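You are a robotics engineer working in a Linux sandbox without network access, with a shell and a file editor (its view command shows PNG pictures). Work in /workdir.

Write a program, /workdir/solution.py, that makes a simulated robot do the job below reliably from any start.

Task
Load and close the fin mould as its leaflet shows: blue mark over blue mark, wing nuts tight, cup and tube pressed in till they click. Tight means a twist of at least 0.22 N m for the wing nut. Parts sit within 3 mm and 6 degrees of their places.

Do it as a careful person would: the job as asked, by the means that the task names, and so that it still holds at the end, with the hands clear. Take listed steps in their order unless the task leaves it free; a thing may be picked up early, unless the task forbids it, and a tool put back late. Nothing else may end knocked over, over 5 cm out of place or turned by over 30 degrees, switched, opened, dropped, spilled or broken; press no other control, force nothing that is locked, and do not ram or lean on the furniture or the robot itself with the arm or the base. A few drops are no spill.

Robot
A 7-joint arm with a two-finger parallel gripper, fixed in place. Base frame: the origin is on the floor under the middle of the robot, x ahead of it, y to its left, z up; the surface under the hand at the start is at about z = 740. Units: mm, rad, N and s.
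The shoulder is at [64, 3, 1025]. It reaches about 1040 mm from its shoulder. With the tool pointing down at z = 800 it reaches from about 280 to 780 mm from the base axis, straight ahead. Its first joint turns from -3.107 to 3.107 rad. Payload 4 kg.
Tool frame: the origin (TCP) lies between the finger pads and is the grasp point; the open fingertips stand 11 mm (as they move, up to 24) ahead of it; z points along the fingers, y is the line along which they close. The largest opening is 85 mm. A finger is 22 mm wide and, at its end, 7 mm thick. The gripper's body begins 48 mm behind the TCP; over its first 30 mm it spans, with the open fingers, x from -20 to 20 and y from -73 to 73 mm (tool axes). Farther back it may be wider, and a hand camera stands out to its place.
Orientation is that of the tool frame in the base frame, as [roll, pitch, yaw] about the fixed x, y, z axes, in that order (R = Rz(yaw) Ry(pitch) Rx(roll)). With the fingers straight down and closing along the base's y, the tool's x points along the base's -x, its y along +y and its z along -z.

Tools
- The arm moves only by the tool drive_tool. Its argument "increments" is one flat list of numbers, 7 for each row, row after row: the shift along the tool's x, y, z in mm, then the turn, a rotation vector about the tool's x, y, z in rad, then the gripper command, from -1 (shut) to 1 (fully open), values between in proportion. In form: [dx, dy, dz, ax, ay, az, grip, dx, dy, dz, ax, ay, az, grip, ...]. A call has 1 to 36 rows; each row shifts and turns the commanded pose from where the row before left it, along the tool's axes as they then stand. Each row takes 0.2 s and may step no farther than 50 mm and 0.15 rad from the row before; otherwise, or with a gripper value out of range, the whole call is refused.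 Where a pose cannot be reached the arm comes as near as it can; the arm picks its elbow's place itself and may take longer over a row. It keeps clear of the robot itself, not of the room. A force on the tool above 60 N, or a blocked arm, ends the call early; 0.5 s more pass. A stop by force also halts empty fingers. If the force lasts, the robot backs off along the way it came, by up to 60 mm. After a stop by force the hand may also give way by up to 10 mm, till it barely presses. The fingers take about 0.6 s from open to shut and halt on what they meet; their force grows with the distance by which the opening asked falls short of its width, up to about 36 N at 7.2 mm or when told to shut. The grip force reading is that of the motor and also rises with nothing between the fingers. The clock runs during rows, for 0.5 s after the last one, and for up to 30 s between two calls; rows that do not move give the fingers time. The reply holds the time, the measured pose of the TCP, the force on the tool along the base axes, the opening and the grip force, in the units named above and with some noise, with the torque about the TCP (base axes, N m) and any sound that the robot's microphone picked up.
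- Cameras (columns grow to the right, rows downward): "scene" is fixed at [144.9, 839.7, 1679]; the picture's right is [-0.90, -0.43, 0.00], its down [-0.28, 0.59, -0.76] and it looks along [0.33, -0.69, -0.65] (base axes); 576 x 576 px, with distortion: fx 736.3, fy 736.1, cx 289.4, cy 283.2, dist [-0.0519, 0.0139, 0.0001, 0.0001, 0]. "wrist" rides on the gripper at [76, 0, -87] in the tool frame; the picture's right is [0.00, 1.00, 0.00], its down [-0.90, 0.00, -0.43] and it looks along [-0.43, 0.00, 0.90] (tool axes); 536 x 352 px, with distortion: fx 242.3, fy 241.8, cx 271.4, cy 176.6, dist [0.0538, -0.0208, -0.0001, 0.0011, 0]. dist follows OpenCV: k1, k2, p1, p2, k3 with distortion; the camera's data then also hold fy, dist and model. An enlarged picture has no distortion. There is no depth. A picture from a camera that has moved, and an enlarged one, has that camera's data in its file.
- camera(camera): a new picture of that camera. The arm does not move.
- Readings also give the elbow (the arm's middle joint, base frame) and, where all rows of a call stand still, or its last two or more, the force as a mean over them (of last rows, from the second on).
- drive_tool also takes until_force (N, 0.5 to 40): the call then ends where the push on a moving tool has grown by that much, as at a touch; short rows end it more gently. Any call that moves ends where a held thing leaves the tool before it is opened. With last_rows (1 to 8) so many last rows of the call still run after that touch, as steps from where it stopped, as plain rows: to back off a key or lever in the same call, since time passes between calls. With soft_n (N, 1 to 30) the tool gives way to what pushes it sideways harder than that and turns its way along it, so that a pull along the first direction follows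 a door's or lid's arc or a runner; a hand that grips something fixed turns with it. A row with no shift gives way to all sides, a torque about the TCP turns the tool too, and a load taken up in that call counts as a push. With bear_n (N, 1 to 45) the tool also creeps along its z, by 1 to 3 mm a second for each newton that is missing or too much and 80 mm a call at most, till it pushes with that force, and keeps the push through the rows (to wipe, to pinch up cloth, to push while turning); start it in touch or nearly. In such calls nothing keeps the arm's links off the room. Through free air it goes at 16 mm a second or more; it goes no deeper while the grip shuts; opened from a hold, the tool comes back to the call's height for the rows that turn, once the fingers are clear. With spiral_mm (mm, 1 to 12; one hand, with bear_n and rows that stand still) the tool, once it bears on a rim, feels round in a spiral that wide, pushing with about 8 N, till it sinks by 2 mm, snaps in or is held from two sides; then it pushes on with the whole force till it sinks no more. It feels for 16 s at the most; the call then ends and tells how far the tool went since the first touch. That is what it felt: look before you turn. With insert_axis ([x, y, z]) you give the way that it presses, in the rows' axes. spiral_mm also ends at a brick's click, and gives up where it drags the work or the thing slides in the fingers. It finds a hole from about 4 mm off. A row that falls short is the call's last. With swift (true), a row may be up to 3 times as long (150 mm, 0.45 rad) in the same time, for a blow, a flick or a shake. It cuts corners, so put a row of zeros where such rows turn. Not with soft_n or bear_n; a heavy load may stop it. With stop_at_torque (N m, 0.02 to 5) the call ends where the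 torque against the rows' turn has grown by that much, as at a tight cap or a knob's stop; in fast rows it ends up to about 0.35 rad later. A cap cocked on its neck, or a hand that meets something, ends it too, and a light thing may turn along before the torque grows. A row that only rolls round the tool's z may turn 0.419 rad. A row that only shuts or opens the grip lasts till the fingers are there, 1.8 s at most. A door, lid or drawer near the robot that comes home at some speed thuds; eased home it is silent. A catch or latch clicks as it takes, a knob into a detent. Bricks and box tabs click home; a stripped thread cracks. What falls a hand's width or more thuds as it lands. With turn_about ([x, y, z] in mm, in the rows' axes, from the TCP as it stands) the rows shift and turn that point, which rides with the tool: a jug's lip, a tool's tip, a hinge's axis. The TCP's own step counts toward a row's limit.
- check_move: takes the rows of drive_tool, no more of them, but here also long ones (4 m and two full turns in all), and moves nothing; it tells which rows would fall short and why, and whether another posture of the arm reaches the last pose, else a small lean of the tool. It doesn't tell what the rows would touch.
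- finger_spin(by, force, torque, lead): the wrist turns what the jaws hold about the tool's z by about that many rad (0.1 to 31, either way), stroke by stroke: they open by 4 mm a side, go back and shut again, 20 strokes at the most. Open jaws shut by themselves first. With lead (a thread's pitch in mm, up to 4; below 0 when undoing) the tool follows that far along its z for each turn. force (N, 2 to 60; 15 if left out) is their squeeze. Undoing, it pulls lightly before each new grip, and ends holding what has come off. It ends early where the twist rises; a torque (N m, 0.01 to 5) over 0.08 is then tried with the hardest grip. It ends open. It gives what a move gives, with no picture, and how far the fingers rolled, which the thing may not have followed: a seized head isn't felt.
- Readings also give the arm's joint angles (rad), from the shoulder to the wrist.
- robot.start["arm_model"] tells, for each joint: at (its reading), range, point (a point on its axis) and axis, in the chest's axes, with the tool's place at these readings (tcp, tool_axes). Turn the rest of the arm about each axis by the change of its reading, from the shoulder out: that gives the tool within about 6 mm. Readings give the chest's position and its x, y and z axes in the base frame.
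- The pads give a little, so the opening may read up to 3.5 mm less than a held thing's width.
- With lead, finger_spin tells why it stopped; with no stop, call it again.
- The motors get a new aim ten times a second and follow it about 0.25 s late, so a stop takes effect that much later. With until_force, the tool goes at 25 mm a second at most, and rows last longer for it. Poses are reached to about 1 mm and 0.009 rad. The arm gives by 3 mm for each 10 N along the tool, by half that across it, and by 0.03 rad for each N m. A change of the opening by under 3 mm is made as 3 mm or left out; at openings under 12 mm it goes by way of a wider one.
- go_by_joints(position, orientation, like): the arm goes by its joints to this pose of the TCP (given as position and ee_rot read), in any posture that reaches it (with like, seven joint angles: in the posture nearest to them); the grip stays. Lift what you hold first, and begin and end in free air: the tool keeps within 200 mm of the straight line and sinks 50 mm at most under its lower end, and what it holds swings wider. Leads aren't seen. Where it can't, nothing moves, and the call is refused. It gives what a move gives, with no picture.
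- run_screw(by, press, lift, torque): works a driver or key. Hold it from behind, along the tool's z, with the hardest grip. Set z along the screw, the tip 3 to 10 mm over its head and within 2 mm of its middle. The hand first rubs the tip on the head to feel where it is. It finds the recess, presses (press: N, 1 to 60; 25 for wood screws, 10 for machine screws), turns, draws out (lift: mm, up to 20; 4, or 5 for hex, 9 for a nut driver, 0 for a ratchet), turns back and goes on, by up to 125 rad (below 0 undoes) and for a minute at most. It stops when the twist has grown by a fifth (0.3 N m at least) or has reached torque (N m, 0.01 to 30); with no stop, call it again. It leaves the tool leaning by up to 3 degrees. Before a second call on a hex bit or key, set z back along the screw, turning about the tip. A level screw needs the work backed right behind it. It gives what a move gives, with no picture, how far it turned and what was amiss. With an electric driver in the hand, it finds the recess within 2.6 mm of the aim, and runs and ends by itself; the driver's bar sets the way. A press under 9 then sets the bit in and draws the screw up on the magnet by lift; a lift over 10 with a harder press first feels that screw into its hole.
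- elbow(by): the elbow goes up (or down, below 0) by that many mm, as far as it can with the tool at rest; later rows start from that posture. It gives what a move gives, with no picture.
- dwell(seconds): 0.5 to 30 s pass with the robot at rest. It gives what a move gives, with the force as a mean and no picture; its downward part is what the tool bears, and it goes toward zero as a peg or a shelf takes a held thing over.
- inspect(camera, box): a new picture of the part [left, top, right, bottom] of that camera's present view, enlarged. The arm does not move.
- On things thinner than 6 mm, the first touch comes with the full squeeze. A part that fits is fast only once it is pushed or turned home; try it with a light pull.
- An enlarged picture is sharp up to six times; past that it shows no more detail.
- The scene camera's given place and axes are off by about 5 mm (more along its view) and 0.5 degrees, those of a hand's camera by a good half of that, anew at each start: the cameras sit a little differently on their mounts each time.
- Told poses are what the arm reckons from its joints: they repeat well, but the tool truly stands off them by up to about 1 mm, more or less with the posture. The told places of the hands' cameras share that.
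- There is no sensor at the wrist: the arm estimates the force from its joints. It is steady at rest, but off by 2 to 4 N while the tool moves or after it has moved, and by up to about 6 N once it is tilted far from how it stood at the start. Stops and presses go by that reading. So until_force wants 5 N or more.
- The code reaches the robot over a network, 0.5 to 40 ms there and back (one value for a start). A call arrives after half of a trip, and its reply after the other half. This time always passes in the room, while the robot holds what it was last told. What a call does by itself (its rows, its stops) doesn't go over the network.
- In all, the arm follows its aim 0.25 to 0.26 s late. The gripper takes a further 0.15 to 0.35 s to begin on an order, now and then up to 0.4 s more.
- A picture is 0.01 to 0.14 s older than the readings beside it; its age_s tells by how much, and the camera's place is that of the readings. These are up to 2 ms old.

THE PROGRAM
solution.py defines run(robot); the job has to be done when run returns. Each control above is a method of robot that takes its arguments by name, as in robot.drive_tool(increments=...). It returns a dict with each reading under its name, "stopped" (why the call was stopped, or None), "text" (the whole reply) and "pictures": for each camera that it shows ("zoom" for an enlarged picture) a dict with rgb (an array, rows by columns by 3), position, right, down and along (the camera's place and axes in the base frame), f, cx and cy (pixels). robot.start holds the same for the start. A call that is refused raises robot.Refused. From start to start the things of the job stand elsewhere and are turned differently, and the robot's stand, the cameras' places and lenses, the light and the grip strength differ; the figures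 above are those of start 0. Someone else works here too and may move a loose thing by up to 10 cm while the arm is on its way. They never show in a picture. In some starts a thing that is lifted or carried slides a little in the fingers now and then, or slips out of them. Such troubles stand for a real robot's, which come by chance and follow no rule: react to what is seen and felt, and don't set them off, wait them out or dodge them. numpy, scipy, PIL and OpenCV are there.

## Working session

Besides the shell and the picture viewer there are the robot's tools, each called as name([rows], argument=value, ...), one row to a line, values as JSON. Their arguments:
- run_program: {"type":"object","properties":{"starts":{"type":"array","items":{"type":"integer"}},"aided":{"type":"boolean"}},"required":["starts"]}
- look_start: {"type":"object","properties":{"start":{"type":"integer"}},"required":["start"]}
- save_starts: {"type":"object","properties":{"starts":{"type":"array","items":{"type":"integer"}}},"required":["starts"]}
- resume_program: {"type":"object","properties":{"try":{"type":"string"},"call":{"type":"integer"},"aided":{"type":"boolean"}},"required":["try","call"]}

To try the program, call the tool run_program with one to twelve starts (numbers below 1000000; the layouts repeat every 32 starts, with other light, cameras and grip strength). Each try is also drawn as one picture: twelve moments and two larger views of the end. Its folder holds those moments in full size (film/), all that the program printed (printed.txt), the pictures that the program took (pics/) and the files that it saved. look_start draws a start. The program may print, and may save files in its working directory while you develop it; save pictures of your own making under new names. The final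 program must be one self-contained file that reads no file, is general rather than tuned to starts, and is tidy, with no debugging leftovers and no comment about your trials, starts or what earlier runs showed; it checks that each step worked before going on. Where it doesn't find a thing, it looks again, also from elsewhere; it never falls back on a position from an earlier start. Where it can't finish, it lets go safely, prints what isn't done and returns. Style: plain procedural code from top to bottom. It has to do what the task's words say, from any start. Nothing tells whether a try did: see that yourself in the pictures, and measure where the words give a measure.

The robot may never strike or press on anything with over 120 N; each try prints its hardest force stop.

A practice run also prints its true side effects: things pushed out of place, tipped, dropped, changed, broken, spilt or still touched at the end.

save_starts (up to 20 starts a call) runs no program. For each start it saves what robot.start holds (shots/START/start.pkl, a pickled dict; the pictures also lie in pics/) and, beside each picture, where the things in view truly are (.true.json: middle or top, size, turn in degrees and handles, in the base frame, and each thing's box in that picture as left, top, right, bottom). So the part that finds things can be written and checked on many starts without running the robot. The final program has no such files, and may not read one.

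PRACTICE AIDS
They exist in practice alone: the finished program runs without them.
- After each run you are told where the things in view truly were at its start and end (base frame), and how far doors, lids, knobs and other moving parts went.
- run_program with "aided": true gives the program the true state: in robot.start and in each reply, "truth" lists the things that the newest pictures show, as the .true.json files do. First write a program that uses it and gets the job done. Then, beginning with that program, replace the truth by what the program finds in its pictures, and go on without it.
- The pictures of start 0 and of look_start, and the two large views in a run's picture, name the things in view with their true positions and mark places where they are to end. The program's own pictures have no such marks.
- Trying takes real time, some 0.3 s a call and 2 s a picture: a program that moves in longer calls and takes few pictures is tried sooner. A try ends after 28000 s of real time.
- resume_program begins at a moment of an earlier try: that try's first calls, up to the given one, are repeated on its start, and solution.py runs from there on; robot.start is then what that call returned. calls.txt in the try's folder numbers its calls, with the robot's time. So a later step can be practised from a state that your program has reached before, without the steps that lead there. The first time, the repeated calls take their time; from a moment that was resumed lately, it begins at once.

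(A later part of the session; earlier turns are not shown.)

run_program(starts=[200,201,202,203,204,205,206,207,208,209,210,211])

```text
start 200: the program ran to its end; ended at 808 s after 584 calls; force stops 0; side effects: none; picture: runs/047_start200/film.png
truly, at the start (base frame, mm): fin mould middle [427.0, 157.0, 770.0], turned -86.0 degrees; steel dowel middle [635.0, 97.0, 758.0], turned -102.0 degrees; steel dowel middle [700.0, -59.0, 758.0], turned -169.0 degrees; brass bush middle [699.0, -252.0, 749.0], turned 77.0 degrees; brass bush middle [646.0, 147.0, 749.0], turned 24.0 degrees; green fin core middle [513.0, -59.0, 749.0], turned -82.0 degrees; mould top middle [683.0, 291.0, 764.0], turned -97.0 degrees; wing nut middle [464.0, -255.0, 751.0], turned 121.0 degrees; wing nut middle [598.0, 110.0, 751.0], turned -93.0 degrees; red pouring cup middle [679.0, 48.0, 755.0], turned 177.0 degrees; white vent tube middle [629.0, -184.0, 775.0], turned -85.0 degrees
truly, at the end (base frame, mm): fin mould middle [427.0, 157.0, 770.0], turned -86.0 degrees; steel dowel middle [457.0, 249.0, 776.0], turned -98.0 degrees; steel dowel middle [469.0, 69.0, 776.0], turned 174.0 degrees; mould top middle [427.0, 157.0, 798.0], turned -87.0 degrees; wing nut middle [425.0, 63.0, 803.0], turned -84.0 degrees; wing nut middle [413.0, 250.0, 803.0], turned -58.0 degrees; red pouring cup middle [416.0, 206.0, 804.0], turned -2.0 degrees; white vent tube middle [444.0, 106.0, 809.0], turned -67.0 degrees; drilled block middle [627.0, -167.0, 749.0], turned -85.0 degrees
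truly, parts that move: brown mailer left inner wall turns from 90 (shut) to 0 (open) degrees: 0 at the start, 0 to 0 on the way, 0 at the end; brown mailer left wall top turns from 90 (shut) to 0 (open) degrees: 0 at the start, 0 to 0 on the way, 0 at the end; brown mailer left back ear turns from 90 (shut) to 0 (open) degrees: 0 at the start, 0 to 0 on the way, 0 at the end; brown mailer left outer wall turns from 90 (shut) to 0 (open) degrees: -0 at the start, -0 to -0 on the way, -0 at the end; brown mailer left lid wing turns from 90 (shut) to 0 (open) degrees: 0 at the start, 0 to 0 on the way, 0 at the end
The dowel is in place.
The dowel is in place.
The bush is in place.
The bush is in place.
At the core: the fingers did not close on the core
The core is in place.
The top is in place.
The nut is in place.
The nut is in place.
The cup is in place.
The tube is in place.
The mould is loaded and closed.

start 201: the program ran to its end; ended at 854 s after 585 calls; force stops 0; side effects: none; picture: runs/047_start201/film.png
truly, at the start (base frame, mm): fin mould middle [607.0, 53.0, 770.0], turned -177.0 degrees; steel dowel middle [460.0, -263.0, 758.0], turned -45.0 degrees; steel dowel middle [504.0, -204.0, 758.0], turned 157.0 degrees; brass bush middle [444.0, -137.0, 749.0], turned 144.0 degrees; brass bush middle [568.0, -121.0, 749.0], turned -90.0 degrees; green fin core middle [408.0, -369.0, 749.0], turned 121.0 degrees; mould top middle [448.0, 249.0, 764.0], turned 22.0 degrees; wing nut middle [512.0, -349.0, 751.0], turned -82.0 degrees; wing nut middle [584.0, -198.0, 751.0], turned 72.0 degrees; red pouring cup middle [720.0, -143.0, 755.0], turned -97.0 degrees; white vent tube middle [611.0, -361.0, 775.0], turned -72.0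 degrees
truly, at the end (base frame, mm): fin mould middle [606.0, 53.0, 770.0], turned -178.0 degrees; steel dowel middle [518.0, 13.0, 776.0], turned -9.0 degrees; mould top middle [606.0, 53.0, 798.0], turned -178.0 degrees; wing nut middle [512.0, 57.0, 803.0], turned 91.0 degrees; wing nut middle [700.0, 64.0, 803.0], turned -92.0 degrees; red pouring cup middle [655.0, 63.0, 804.0], turned 140.0 degrees; white vent tube middle [554.0, 38.0, 809.0], turned -35.0 degrees; fin mould leaflet middle [911.0, 3.0, 873.0], turned -94.0 degrees
truly, parts that move: brown mailer left inner wall turns from 90 (shut) to 0 (open) degrees: 0 at the start, 0 to 0 on the way, 0 at the end; brown mailer left wall top turns from 90 (shut) to 0 (open) degrees: 0 at the start, 0 to 0 on the way, 0 at the end
The dowel is in place.
The dowel is in place.
The bush is in place.
The bush is in place.
The core is in place.
The top is in place.
The nut is in place.
The nut is in place.
The cup is in place.
The tube is in place.
The mould is loaded and closed.

start 202: the program ran to its end; ended at 746 s after 522 calls; force stops 0; side effects: none; picture: runs/047_start202/film.png
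truly, at the start (base frame, mm): fin mould middle [539.0, 42.0, 770.0], turned 88.0 degrees; steel dowel middle [472.0, -195.0, 758.0], turned 52.0 degrees; steel dowel middle [406.0, -106.0, 758.0], turned 121.0 degrees; brass bush middle [413.0, -32.0, 749.0], turned 56.0 degrees; brass bush middle [503.0, -136.0, 749.0], turned 79.0 degrees; green fin core middle [400.0, 79.0, 749.0], turned -76.0 degrees; mould top middle [532.0, 301.0, 764.0], turned -30.0 degrees; wing nut middle [738.0, -54.0, 751.0], turned -44.0 degrees; wing nut middle [678.0, 150.0, 751.0], turned 134.0 degrees; red pouring cup middle [579.0, -122.0, 755.0], turned -67.0 degrees; white vent tube middle [668.0, -130.0, 775.0], turned -86.0 degrees; zinc anode middle [465.0, -330.0, 748.0], turned -10.0 degrees; brown mailer left inner wall middle [480.0, -446.0, 741.0], turned to 0.0 degrees (shut 90.0, open 0.0); brown mailer left wall top middle [480.0, -480.0, 741.0], turned to 0.0 degrees (shut 90.0, open 0.0); black cleat middle [585.0, -330.0, 748.0], turned 5.0 degrees; brown mailer left front ear middle [396.0, -526.0, 741.0], turned to -0.0 degrees (shut 90.0, open 0.0)
truly, at the end (base frame, mm): fin mould middle [539.0, 42.0, 770.0], turned 88.0 degrees; steel dowel middle [506.0, 133.0, 776.0], turned 92.0 degrees; steel dowel middle [500.0, -47.0, 776.0], turned 54.0 degrees; mould top middle [539.0, 42.0, 798.0], turned 88.0 degrees; wing nut middle [544.0, -52.0, 803.0], turned 70.0 degrees; wing nut middle [550.0, 136.0, 803.0], turned -82.0 degrees; red pouring cup middle [546.0, -8.0, 804.0], turned 177.0 degrees; white vent tube middle [528.0, 94.0, 809.0], turned -54.0 degrees; drilled block middle [667.0, -113.0, 749.0], turned -86.0 degrees; fin mould leaflet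 middle [890.0, 27.0, 873.0], turned -89.0 degrees
truly, parts that move: brown mailer left inner wall turns from 90 (shut) to 0 (open) degrees: 0 at the start, 0 to 0 on the way, 0 at the end; brown mailer left wall top turns from 90 (shut) to 0 (open) degrees: 0 at the start, 0 to 0 on the way, 0 at the end; brown mailer left front ear turns from 90 (shut) to 0 (open) degrees: -0 at the start, -0 to -0 on the way, -0 at the end; brown mailer left outer wall turns from 90 (shut) to 0 (open) degrees: -0 at the start, -0 to -0 on the way, -0 at the end; brown mailer left back ear turns from 90 (shut) to 0 (open) degrees: 0 at the start, 0 to 0 on the way, 0 at the end
The dowel is in place.
The dowel is in place.
The bush is in place.
The bush is in place.
The core is in place.
The top is in place.
The nut is in place.
The nut is in place.
The cup is in place.
The tube is in place.
The mould is loaded and closed.

start 203: the program ran to its end; ended at 879 s after 620 calls; force stops 0; side effects: none; picture: runs/047_start203/film.png
truly, at the start (base frame, mm): fin mould middle [502.0, 8.0, 770.0], turned -88.0 degrees; steel dowel middle [676.0, -17.0, 758.0], turned 72.0 degrees; steel dowel middle [374.0, -62.0, 758.0], turned -118.0 degrees; brass bush middle [477.0, -208.0, 749.0], turned 51.0 degrees; brass bush middle [626.0, 118.0, 749.0], turned -136.0 degrees; green fin core middle [387.0, -325.0, 749.0], turned -40.0 degrees; mould top middle [427.0, 326.0, 764.0], turned 74.0 degrees; wing nut middle [386.0, -219.0, 751.0], turned -81.0 degrees; wing nut middle [668.0, -189.0, 751.0], turned -72.0 degrees; red pouring cup middle [601.0, -363.0, 759.0], turned 3.0 degrees; white vent tube middle [598.0, -267.0, 775.0], turned -93.0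 degrees
truly, at the end (base frame, mm): fin mould middle [500.0, 9.0, 770.0], turned -89.0 degrees; steel dowel middle [533.0, 100.0, 776.0], turned 103.0 degrees; steel dowel middle [538.0, -80.0, 776.0], turned -145.0 degrees; mould top middle [499.0, 10.0, 798.0], turned -89.0 degrees; wing nut middle [489.0, 103.0, 803.0], turned 93.0 degrees; wing nut middle [494.0, -85.0, 803.0], turned 77.0 degrees; red pouring cup middle [490.0, 59.0, 804.0], turned -2.0 degrees; white vent tube middle [513.0, -42.0, 809.0], turned -80.0 degrees; fin mould leaflet middle [845.0, -49.0, 873.0], turned -83.0 degrees; drilled block middle [599.0, -249.0, 749.0], turned -93.0 degrees
truly, parts that move: brown mailer left inner wall turns from 90 (shut) to 0 (open) degrees: 0 at the start, 0 to 0 on the way, 0 at the end; brown mailer left wall top turns from 90 (shut) to 0 (open) degrees: 0 at the start, 0 to 0 on the way, 0 at the end; brown mailer left back ear turns from 90 (shut) to 0 (open) degrees: 0 at the start, 0 to 0 on the way, 0 at the end; brown mailer left lid wing turns from 90 (shut) to 0 (open) degrees: 0 at the start, 0 to 0 on the way, 0 at the end
The dowel is in place.
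The dowel is in place.
The bush is in place.
The bush is in place.
The core is in place.
The top is in place.
At the nut: the nut slipped out of the fingers
The nut is in place.
The nut is in place.
The cup is in place.
The tube is in place.
The mould is loaded and closed.

start 204: the program ran to its end; ended at 771 s after 539 calls; force stops 0; side effects: none; picture: runs/047_start204/film.png
truly, at the start (base frame, mm): fin mould middle [526.0, 65.0, 770.0], turned -93.0 degrees; steel dowel middle [382.0, 170.0, 758.0], turned 139.0 degrees; steel dowel middle [393.0, 109.0, 758.0], turned 32.0 degrees; brass bush middle [406.0, -72.0, 749.0], turned -163.0 degrees; brass bush middle [623.0, -125.0, 749.0], turned -44.0 degrees; green fin core middle [530.0, -219.0, 749.0], turned 38.0 degrees; mould top middle [660.0, 289.0, 764.0], turned -2.0 degrees; wing nut middle [650.0, 75.0, 751.0], turned -97.0 degrees; wing nut middle [566.0, -109.0, 751.0], turned 124.0 degrees; red pouring cup middle [738.0, -41.0, 755.0], turned -143.0 degrees; white vent tube middle [715.0, -172.0, 775.0], turned -78.0 degrees; drilled block middle [711.0, -154.0, 749.0], turned -78.0 degrees
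truly, at the end (base frame, mm): fin mould middle [526.0, 64.0, 770.0], turned -93.0 degrees; steel dowel middle [558.0, -27.0, 776.0], turned 54.0 degrees; steel dowel middle [566.0, 152.0, 776.0], turned -42.0 degrees; mould top middle [526.0, 64.0, 798.0], turned -93.0 degrees; wing nut middle [522.0, 159.0, 803.0], turned 102.0 degrees; wing nut middle [514.0, -29.0, 803.0], turned -107.0 degrees; red pouring cup middle [521.0, 114.0, 804.0], turned -3.0 degrees; white vent tube middle [537.0, 11.0, 809.0], turned -103.0 degrees; drilled block middle [711.0, -154.0, 749.0], turned -78.0 degrees; fin mould leaflet middle [902.0, -57.0, 873.0], turned -83.0 degrees
truly, parts that move: brown mailer left inner wall turns from 90 (shut) to 0 (open) degrees: 0 at the start, 0 to 0 on the way, 0 at the end; brown mailer left wall top turns from 90 (shut) to 0 (open) degrees: 0 at the start, 0 to 0 on the way, 0 at the end; brown mailer left outer wall turns from 90 (shut) to 0 (open) degrees: -0 at the start, -0 to -0 on the way, -0 at the end
The dowel is in place.
The dowel is in place.
The bush is in place.
The bush is in place.
The core is in place.
The top is in place.
The nut is in place.
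The nut is in place.
The cup is in place.
The tube is in place.
The mould is loaded and closed.

start 205: the program ran to its end; ended at 778 s after 530 calls; force stops 0; side effects: none; picture: runs/047_start205/film.png
truly, at the start (base frame, mm): fin mould middle [521.0, 228.0, 770.0], turned -15.0 degrees; steel dowel middle [487.0, -69.0, 758.0], turned 88.0 degrees; steel dowel middle [559.0, -66.0, 758.0], turned 80.0 degrees; brass bush middle [708.0, -90.0, 749.0], turned -141.0 degrees; brass bush middle [751.0, -68.0, 749.0], turned 78.0 degrees; green fin core middle [362.0, -152.0, 749.0], turned 168.0 degrees; mould top middle [465.0, 452.0, 764.0], turned -23.0 degrees; wing nut middle [485.0, -167.0, 751.0], turned 44.0 degrees; wing nut middle [454.0, 76.0, 751.0], turned 98.0 degrees; red pouring cup middle [368.0, -64.0, 755.0], turned 63.0 degrees; white vent tube middle [606.0, -52.0, 775.0], turned -90.0 degrees; drilled block middle [606.0, -34.0, 749.0], turned -90.0 degrees; fin mould leaflet middle [798.0, 244.0, 873.0], turned -88.0 degrees
truly, at the end (base frame, mm): fin mould middle [521.0, 228.0, 770.0], turned -15.0 degrees; steel dowel middle [444.0, 287.0, 776.0], turned 131.0 degrees; steel dowel middle [617.0, 239.0, 776.0], turned 63.0 degrees; mould top middle [521.0, 228.0, 798.0], turned -15.0 degrees; wing nut middle [609.0, 195.0, 803.0], turned 92.0 degrees; wing nut middle [428.0, 245.0, 803.0], turned -74.0 degrees; red pouring cup middle [471.0, 234.0, 804.0], turned 60.0 degrees; white vent tube middle [575.0, 227.0, 809.0], turned -25.0 degrees; fin mould leaflet middle [798.0, 244.0, 873.0], turned -88.0 degrees; drilled block middle [608.0, -34.0, 749.0], turned -90.0 degrees
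truly, parts that move: brown mailer left inner wall turns from 90 (shut) to 0 (open) degrees: 0 at the start, 0 to 0 on the way, 0 at the end; brown mailer left wall top turns from 90 (shut) to 0 (open) degrees: 0 at the start, 0 to 0 on the way, 0 at the end; brown mailer left back ear turns from 90 (shut) to 0 (open) degrees: 0 at the start, 0 to 0 on the way, 0 at the end; brown mailer left lid wing turns from 90 (shut) to 0 (open) degrees: 0 at the start, 0 to 0 on the way, 0 at the end; brown mailer left outer wall turns from 90 (shut) to 0 (open) degrees: -0 at the start, -0 to -0 on the way, -0 at the end
The dowel is in place.
The dowel is in place.
The bush is in place.
The bush is in place.
The core is in place.
The top is in place.
The nut is in place.
The nut is in place.
The cup is in place.
The tube is in place.
The mould is loaded and closed.

start 206: the program ran to its end; ended at 881 s after 652 calls; force stops 0; side effects: none; picture: runs/047_start206/film.png
truly, at the start (base frame, mm): fin mould middle [534.0, 74.0, 770.0], turned -108.0 degrees; steel dowel middle [403.0, -299.0, 758.0], turned 23.0 degrees; steel dowel middle [559.0, -114.0, 758.0], turned 121.0 degrees; brass bush middle [345.0, -137.0, 749.0], turned 95.0 degrees; brass bush middle [459.0, -305.0, 749.0], turned -129.0 degrees; green fin core middle [339.0, -39.0, 749.0], turned 102.0 degrees; mould top middle [477.0, 357.0, 764.0], turned 52.0 degrees; wing nut middle [496.0, -209.0, 751.0], turned 1.0 degrees; wing nut middle [459.0, -101.0, 751.0], turned -153.0 degrees; red pouring cup middle [579.0, -294.0, 759.0], turned -32.0 degrees; white vent tube middle [605.0, -198.0, 775.0], turned -90.0 degrees; drilled block middle [605.0, -180.0, 749.0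], turned -90.0 degrees; black cleat middle [535.0, -380.0, 748.0], turned 5.0 degrees; zinc anode middle [415.0, -380.0, 748.0], turned -10.0 degrees; brown mailer left inner wall middle [430.0, -496.0, 741.0], turned to 0.0 degrees (shut 90.0, open 0.0); brown mailer left wall top middle [430.0, -530.0, 741.0], turned to 0.0 degrees (shut 90.0, open 0.0)
truly, at the end (base frame, mm): fin mould middle [533.0, 74.0, 770.0], turned -108.0 degrees; steel dowel middle [539.0, -23.0, 776.0], turned 62.0 degrees; steel dowel middle [595.0, 148.0, 776.0], turned 150.0 degrees; brass bush middle [534.0, 123.0, 774.0], turned -87.0 degrees; mould top middle [532.0, 74.0, 798.0], turned -108.0 degrees; wing nut middle [496.0, -13.0, 803.0], turned 85.0 degrees; wing nut middle [555.0, 166.0, 803.0], turned -78.0 degrees; red pouring cup middle [540.0, 124.0, 804.0], turned -4.0 degrees; white vent tube middle [528.0, 20.0, 809.0], turned -12.0 degrees; drilled block middle [605.0, -180.0, 749.0], turned -90.0 degrees; fin mould leaflet middle [804.0, 54.0, 873.0], turned -77.0 degrees
truly, parts that move: brown mailer left inner wall turns from 90 (shut) to 0 (open) degrees: 0 at the start, 0 to 0 on the way, 0 at the end; brown mailer left wall top turns from 90 (shut) to 0 (open) degrees: 0 at the start, 0 to 0 on the way, 0 at the end; brown mailer left back ear turns from 90 (shut) to 0 (open) degrees: 0 at the start, 0 to 0 on the way, 0 at the end; brown mailer left outer wall turns from 90 (shut) to 0 (open) degrees: -0 at the start, -0 to -0 on the way, -0 at the end
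The dowel is in place.
The dowel is in place.
The bush is in place.
At the bush: the bush slipped out of the fingers
The bush is in place.
At the core: the core slipped out of the fingers
The core is in place.
The top is in place.
The nut is in place.
The nut is in place.
The cup is in place.
The tube is in place.
The mould is loaded and closed.

start 207: the program ran to its end; ended at 770 s after 526 calls; force stops 0; side effects: none; picture: runs/047_start207/film.png
truly, at the start (base frame, mm): fin mould middle [644.0, 105.0, 770.0], turned -179.0 degrees; steel dowel middle [633.0, -290.0, 758.0], turned -137.0 degrees; steel dowel middle [476.0, 9.0, 758.0], turned 109.0 degrees; brass bush middle [573.0, -259.0, 749.0], turned -90.0 degrees; brass bush middle [504.0, -167.0, 749.0], turned 67.0 degrees; green fin core middle [483.0, -277.0, 749.0], turned 80.0 degrees; mould top middle [667.0, 281.0, 764.0], turned 1.0 degrees; wing nut middle [677.0, -13.0, 751.0], turned 89.0 degrees; wing nut middle [551.0, -155.0, 751.0], turned 128.0 degrees; red pouring cup middle [449.0, -89.0, 755.0], turned -65.0 degrees; white vent tube middle [707.0, -259.0, 775.0], turned -80.0 degrees
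truly, at the end (base frame, mm): fin mould middle [645.0, 105.0, 770.0], turned -180.0 degrees; steel dowel middle [555.0, 69.0, 776.0], turned -69.0 degrees; steel dowel middle [735.0, 70.0, 776.0], turned 68.0 degrees; mould top middle [645.0, 105.0, 798.0], turned -180.0 degrees; wing nut middle [739.0, 113.0, 803.0], turned -105.0 degrees; wing nut middle [551.0, 112.0, 803.0], turned -89.0 degrees; red pouring cup middle [695.0, 114.0, 804.0], turned 138.0 degrees; white vent tube middle [594.0, 92.0, 809.0], turned -81.0 degrees; fin mould leaflet middle [921.0, 30.0, 873.0], turned -98.0 degrees; drilled block middle [704.0, -241.0, 749.0], turned -80.0 degrees
truly, parts that move: brown mailer left inner wall turns from 90 (shut) to 0 (open) degrees: 0 at the start, 0 to 0 on the way, 0 at the end; brown mailer left wall top turns from 90 (shut) to 0 (open) degrees: 0 at the start, 0 to 0 on the way, 0 at the end; brown mailer left outer wall turns from 90 (shut) to 0 (open) degrees: -0 at the start, -0 to -0 on the way, -0 at the end
The dowel is in place.
The dowel is in place.
The bush is in place.
The bush is in place.
The core is in place.
The top is in place.
The nut is in place.
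The nut is in place.
The cup is in place.
The tube is in place.
The mould is loaded and closed.

start 208: the program ran to its end; ended at 790 s after 552 calls; force stops 0; side effects: none; picture: runs/047_start208/film.png
truly, at the start (base frame, mm): fin mould middle [623.0, 107.0, 770.0], turned -165.0 degrees; steel dowel middle [455.0, -32.0, 758.0], turned 117.0 degrees; steel dowel middle [550.0, -254.0, 758.0], turned -82.0 degrees; brass bush middle [439.0, 81.0, 749.0], turned 171.0 degrees; brass bush middle [710.0, -28.0, 749.0], turned 32.0 degrees; green fin core middle [401.0, -143.0, 749.0], turned -83.0 degrees; mould top middle [448.0, 375.0, 764.0], turned 108.0 degrees; wing nut middle [745.0, -133.0, 751.0], turned 54.0 degrees; wing nut middle [534.0, -152.0, 751.0], turned -84.0 degrees; red pouring cup middle [507.0, -228.0, 755.0], turned -174.0 degrees; white vent tube middle [645.0, -139.0, 775.0], turned -86.0 degrees
truly, at the end (base frame, mm): fin mould middle [623.0, 107.0, 770.0], turned -165.0 degrees; steel dowel middle [546.0, 49.0, 776.0], turned -67.0 degrees; mould top middle [624.0, 107.0, 798.0], turned -165.0 degrees; wing nut middle [712.0, 139.0, 803.0], turned 86.0 degrees; wing nut middle [530.0, 91.0, 803.0], turned 89.0 degrees; red pouring cup middle [670.0, 128.0, 804.0], turned 151.0 degrees; white vent tube middle [577.0, 81.0, 809.0], turned -75.0 degrees; drilled block middle [644.0, -122.0, 749.0], turned -86.0 degrees; fin mould leaflet middle [916.0, 77.0, 873.0], turned -86.0 degrees
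truly, parts that move: brown mailer left inner wall turns from 90 (shut) to 0 (open) degrees: 0 at the start, 0 to 0 on the way, 0 at the end; brown mailer left wall top turns from 90 (shut) to 0 (open) degrees: 0 at the start, 0 to 0 on the way, 0 at the end; brown mailer left outer wall turns from 90 (shut) to 0 (open) degrees: -0 at the start, -0 to -0 on the way, -0 at the end; brown mailer left back ear turns from 90 (shut) to 0 (open) degrees: 0 at the start, 0 to 0 on the way, 0 at the end
The dowel is in place.
The dowel is in place.
The bush is in place.
The bush is in place.
The core is in place.
The top is in place.
The nut is in place.
The nut is in place.
The cup is in place.
The tube is in place.
The mould is loaded and closed.

start 209: the program ran to its end; ended at 958 s after 729 calls; force stops 0; side effects: none; picture: runs/047_start209/film.png
truly, at the start (base frame, mm): fin mould middle [658.0, 129.0, 770.0], turned -176.0 degrees; steel dowel middle [789.0, -276.0, 758.0], turned -34.0 degrees; steel dowel middle [669.0, -20.0, 758.0], turned 13.0 degrees; brass bush middle [428.0, 98.0, 749.0], turned 108.0 degrees; brass bush middle [646.0, -283.0, 749.0], turned -101.0 degrees; green fin core middle [526.0, -182.0, 749.0], turned 44.0 degrees; mould top middle [678.0, 348.0, 764.0], turned -161.0 degrees; wing nut middle [521.0, -7.0, 751.0], turned 116.0 degrees; wing nut middle [564.0, -80.0, 751.0], turned -149.0 degrees; red pouring cup middle [803.0, -97.0, 755.0], turned 107.0 degrees; white vent tube middle [731.0, -182.0, 775.0], turned -94.0 degrees
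truly, at the end (base frame, mm): fin mould middle [658.0, 129.0, 770.0], turned -176.0 degrees; steel dowel middle [571.0, 87.0, 776.0], turned 60.0 degrees; steel dowel middle [751.0, 98.0, 776.0], turned 28.0 degrees; mould top middle [659.0, 128.0, 798.0], turned -176.0 degrees; wing nut middle [752.0, 142.0, 803.0], turned -83.0 degrees; wing nut middle [564.0, 131.0, 803.0], turned -83.0 degrees; red pouring cup middle [708.0, 139.0, 804.0], turned 152.0 degrees; white vent tube middle [608.0, 112.0, 809.0], turned -81.0 degrees; drilled block middle [732.0, -164.0, 749.0], turned -94.0 degrees; fin mould leaflet middle [981.0, 34.0, 873.0], turned -90.0 degrees
truly, parts that move: brown mailer left inner wall turns from 90 (shut) to 0 (open) degrees: 0 at the start, 0 to 0 on the way, 0 at the end; brown mailer left wall top turns from 90 (shut) to 0 (open) degrees: 0 at the start, 0 to 0 on the way, 0 at the end; brown mailer left outer wall turns from 90 (shut) to 0 (open) degrees: -0 at the start, -0 to -0 on the way, -0 at the end; brown mailer left front ear turns from 90 (shut) to 0 (open) degrees: -0 at the start, -0 to -0 on the way, -0 at the end
The dowel is in place.
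The dowel is in place.
The bush is in place.
The bush is in place.
The core is in place.
The top is in place.
The nut is in place.
The nut is in place.
At the cup: the cup is not where it was
At the cup: no cup is to be seen
At the cup: the cup slipped out of the fingers
The cup is in place.
The tube is in place.
The mould is loaded and closed.

start 210: the program ran to its end; ended at 881 s after 623 calls; force stops 0; side effects: none; picture: runs/047_start210/film.png
truly, at the start (base frame, mm): fin mould middle [680.0, 14.0, 770.0], turned -31.0 degrees; steel dowel middle [642.0, -207.0, 758.0], turned -1.0 degrees; steel dowel middle [403.0, -180.0, 758.0], turned -161.0 degrees; brass bush middle [517.0, -166.0, 749.0], turned -170.0 degrees; brass bush middle [636.0, -354.0, 749.0], turned 152.0 degrees; green fin core middle [495.0, -320.0, 749.0], turned -6.0 degrees; mould top middle [564.0, 352.0, 764.0], turned 27.0 degrees; wing nut middle [525.0, -231.0, 751.0], turned -169.0 degrees; wing nut middle [820.0, -166.0, 751.0], turned -82.0 degrees; red pouring cup middle [745.0, -164.0, 755.0], turned 180.0 degrees; white vent tube middle [705.0, -248.0, 775.0], turned -90.0 degrees
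truly, at the end (base frame, mm): fin mould middle [679.0, 14.0, 770.0], turned -30.0 degrees; steel dowel middle [619.0, 90.0, 776.0], turned 12.0 degrees; steel dowel middle [774.0, -1.0, 776.0], turned 112.0 degrees; mould top middle [679.0, 13.0, 798.0], turned -31.0 degrees; wing nut middle [594.0, 54.0, 803.0], turned -92.0 degrees; wing nut middle [756.0, -41.0, 803.0], turned 74.0 degrees; red pouring cup middle [631.0, 32.0, 804.0], turned 44.0 degrees; white vent tube middle [730.0, -2.0, 809.0], turned -31.0 degrees; fin mould leaflet middle [968.0, -77.0, 873.0], turned -90.0 degrees; drilled block middle [705.0, -230.0, 749.0], turned -90.0 degrees
truly, parts that move: brown mailer left inner wall turns from 90 (shut) to 0 (open) degrees: 0 at the start, 0 to 0 on the way, 0 at the end; brown mailer left wall top turns from 90 (shut) to 0 (open) degrees: 0 at the start, 0 to 0 on the way, 0 at the end; brown mailer left outer wall turns from 90 (shut) to 0 (open) degrees: -0 at the start, -0 to -0 on the way, -0 at the end; brown mailer left back ear turns from 90 (shut) to 0 (open) degrees: 0 at the start, 0 to 0 on the way, 0 at the end
The dowel is in place.
The dowel is in place.
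The bush is in place.
At the bush: the bush is not where it was
The bush is in place.
The core is in place.
The top is in place.
The nut is in place.
The nut is in place.
The cup is in place.
The tube is in place.
The mould is loaded and closed.

start 211: the program ran to its end; ended at 841 s after 587 calls; force stops 0; side effects: none; picture: runs/047_start211/film.png
truly, at the start (base frame, mm): fin mould middle [436.0, 122.0, 770.0], turned 75.0 degrees; steel dowel middle [646.0, -240.0, 758.0], turned -40.0 degrees; steel dowel middle [306.0, -328.0, 758.0], turned 110.0 degrees; brass bush middle [444.0, -96.0, 749.0], turned 13.0 degrees; brass bush middle [364.0, -313.0, 749.0], turned 157.0 degrees; green fin core middle [423.0, -220.0, 749.0], turned -158.0 degrees; mould top middle [656.0, 45.0, 764.0], turned 85.0 degrees; wing nut middle [659.0, -378.0, 751.0], turned 81.0 degrees; wing nut middle [489.0, -397.0, 751.0], turned 45.0 degrees; red pouring cup middle [539.0, -191.0, 755.0], turned 51.0 degrees; white vent tube middle [605.0, -298.0, 775.0], turned -90.0 degrees
truly, at the end (base frame, mm): fin mould middle [435.0, 123.0, 770.0], turned 75.0 degrees; steel dowel middle [423.0, 219.0, 776.0], turned 19.0 degrees; steel dowel middle [378.0, 45.0, 776.0], turned -155.0 degrees; mould top middle [435.0, 123.0, 798.0], turned 75.0 degrees; wing nut middle [466.0, 212.0, 803.0], turned 104.0 degrees; wing nut middle [419.0, 30.0, 803.0], turned 89.0 degrees; red pouring cup middle [430.0, 72.0, 804.0], turned -177.0 degrees; white vent tube middle [436.0, 176.0, 809.0], turned -26.0 degrees
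truly, parts that move: brown mailer left inner wall turns from 90 (shut) to 0 (open) degrees: 0 at the start, 0 to 0 on the way, 0 at the end; brown mailer left wall top turns from 90 (shut) to 0 (open) degrees: 0 at the start, 0 to 0 on the way, 0 at the end; brown mailer left lid wing turns from 90 (shut) to 0 (open) degrees: 0 at the start, 0 to 0 on the way, 0 at the end
The dowel is in place.
The dowel is in place.
The bush is in place.
The bush is in place.
The core is in place.
The top is in place.
The nut is in place.
The nut is in place.
The cup is in place.
The tube is in place.
The mould is loaded and closed.
```

```bash
cd /workdir && cp solution.py dev/v47_final.py && ls runs/047_start200 runs/047_start200/film | head -40; cat runs/047_start200/printed.txt | head -30; tail -5 runs/047_start200/calls.txt | cut -c1-300
```

```text
runs/047_start200:
calls.txt
film
film.png
pics
printed.txt
solution.py

runs/047_start200/film:
00_0s.png
01_30s.png
02_84s.png
03_111s.png
04_139s.png
05_200s.png
06_255s.png
07_354s.png
08_440s.png
09_542s.png
10_744s.png
11_808s.png
The dowel is in place.
The dowel is in place.
The bush is in place.
The bush is in place.
At the core: the fingers did not close on the core
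The core is in place.
The top is in place.
The nut is in place.
The nut is in place.
The cup is in place.
The tube is in place.
The mould is loaded and closed.
580 805.1 s drive_tool
581 805.1 s inspect
582 806.6 s drive_tool
583 806.6 s inspect
584 808.0 s drive_tool
```

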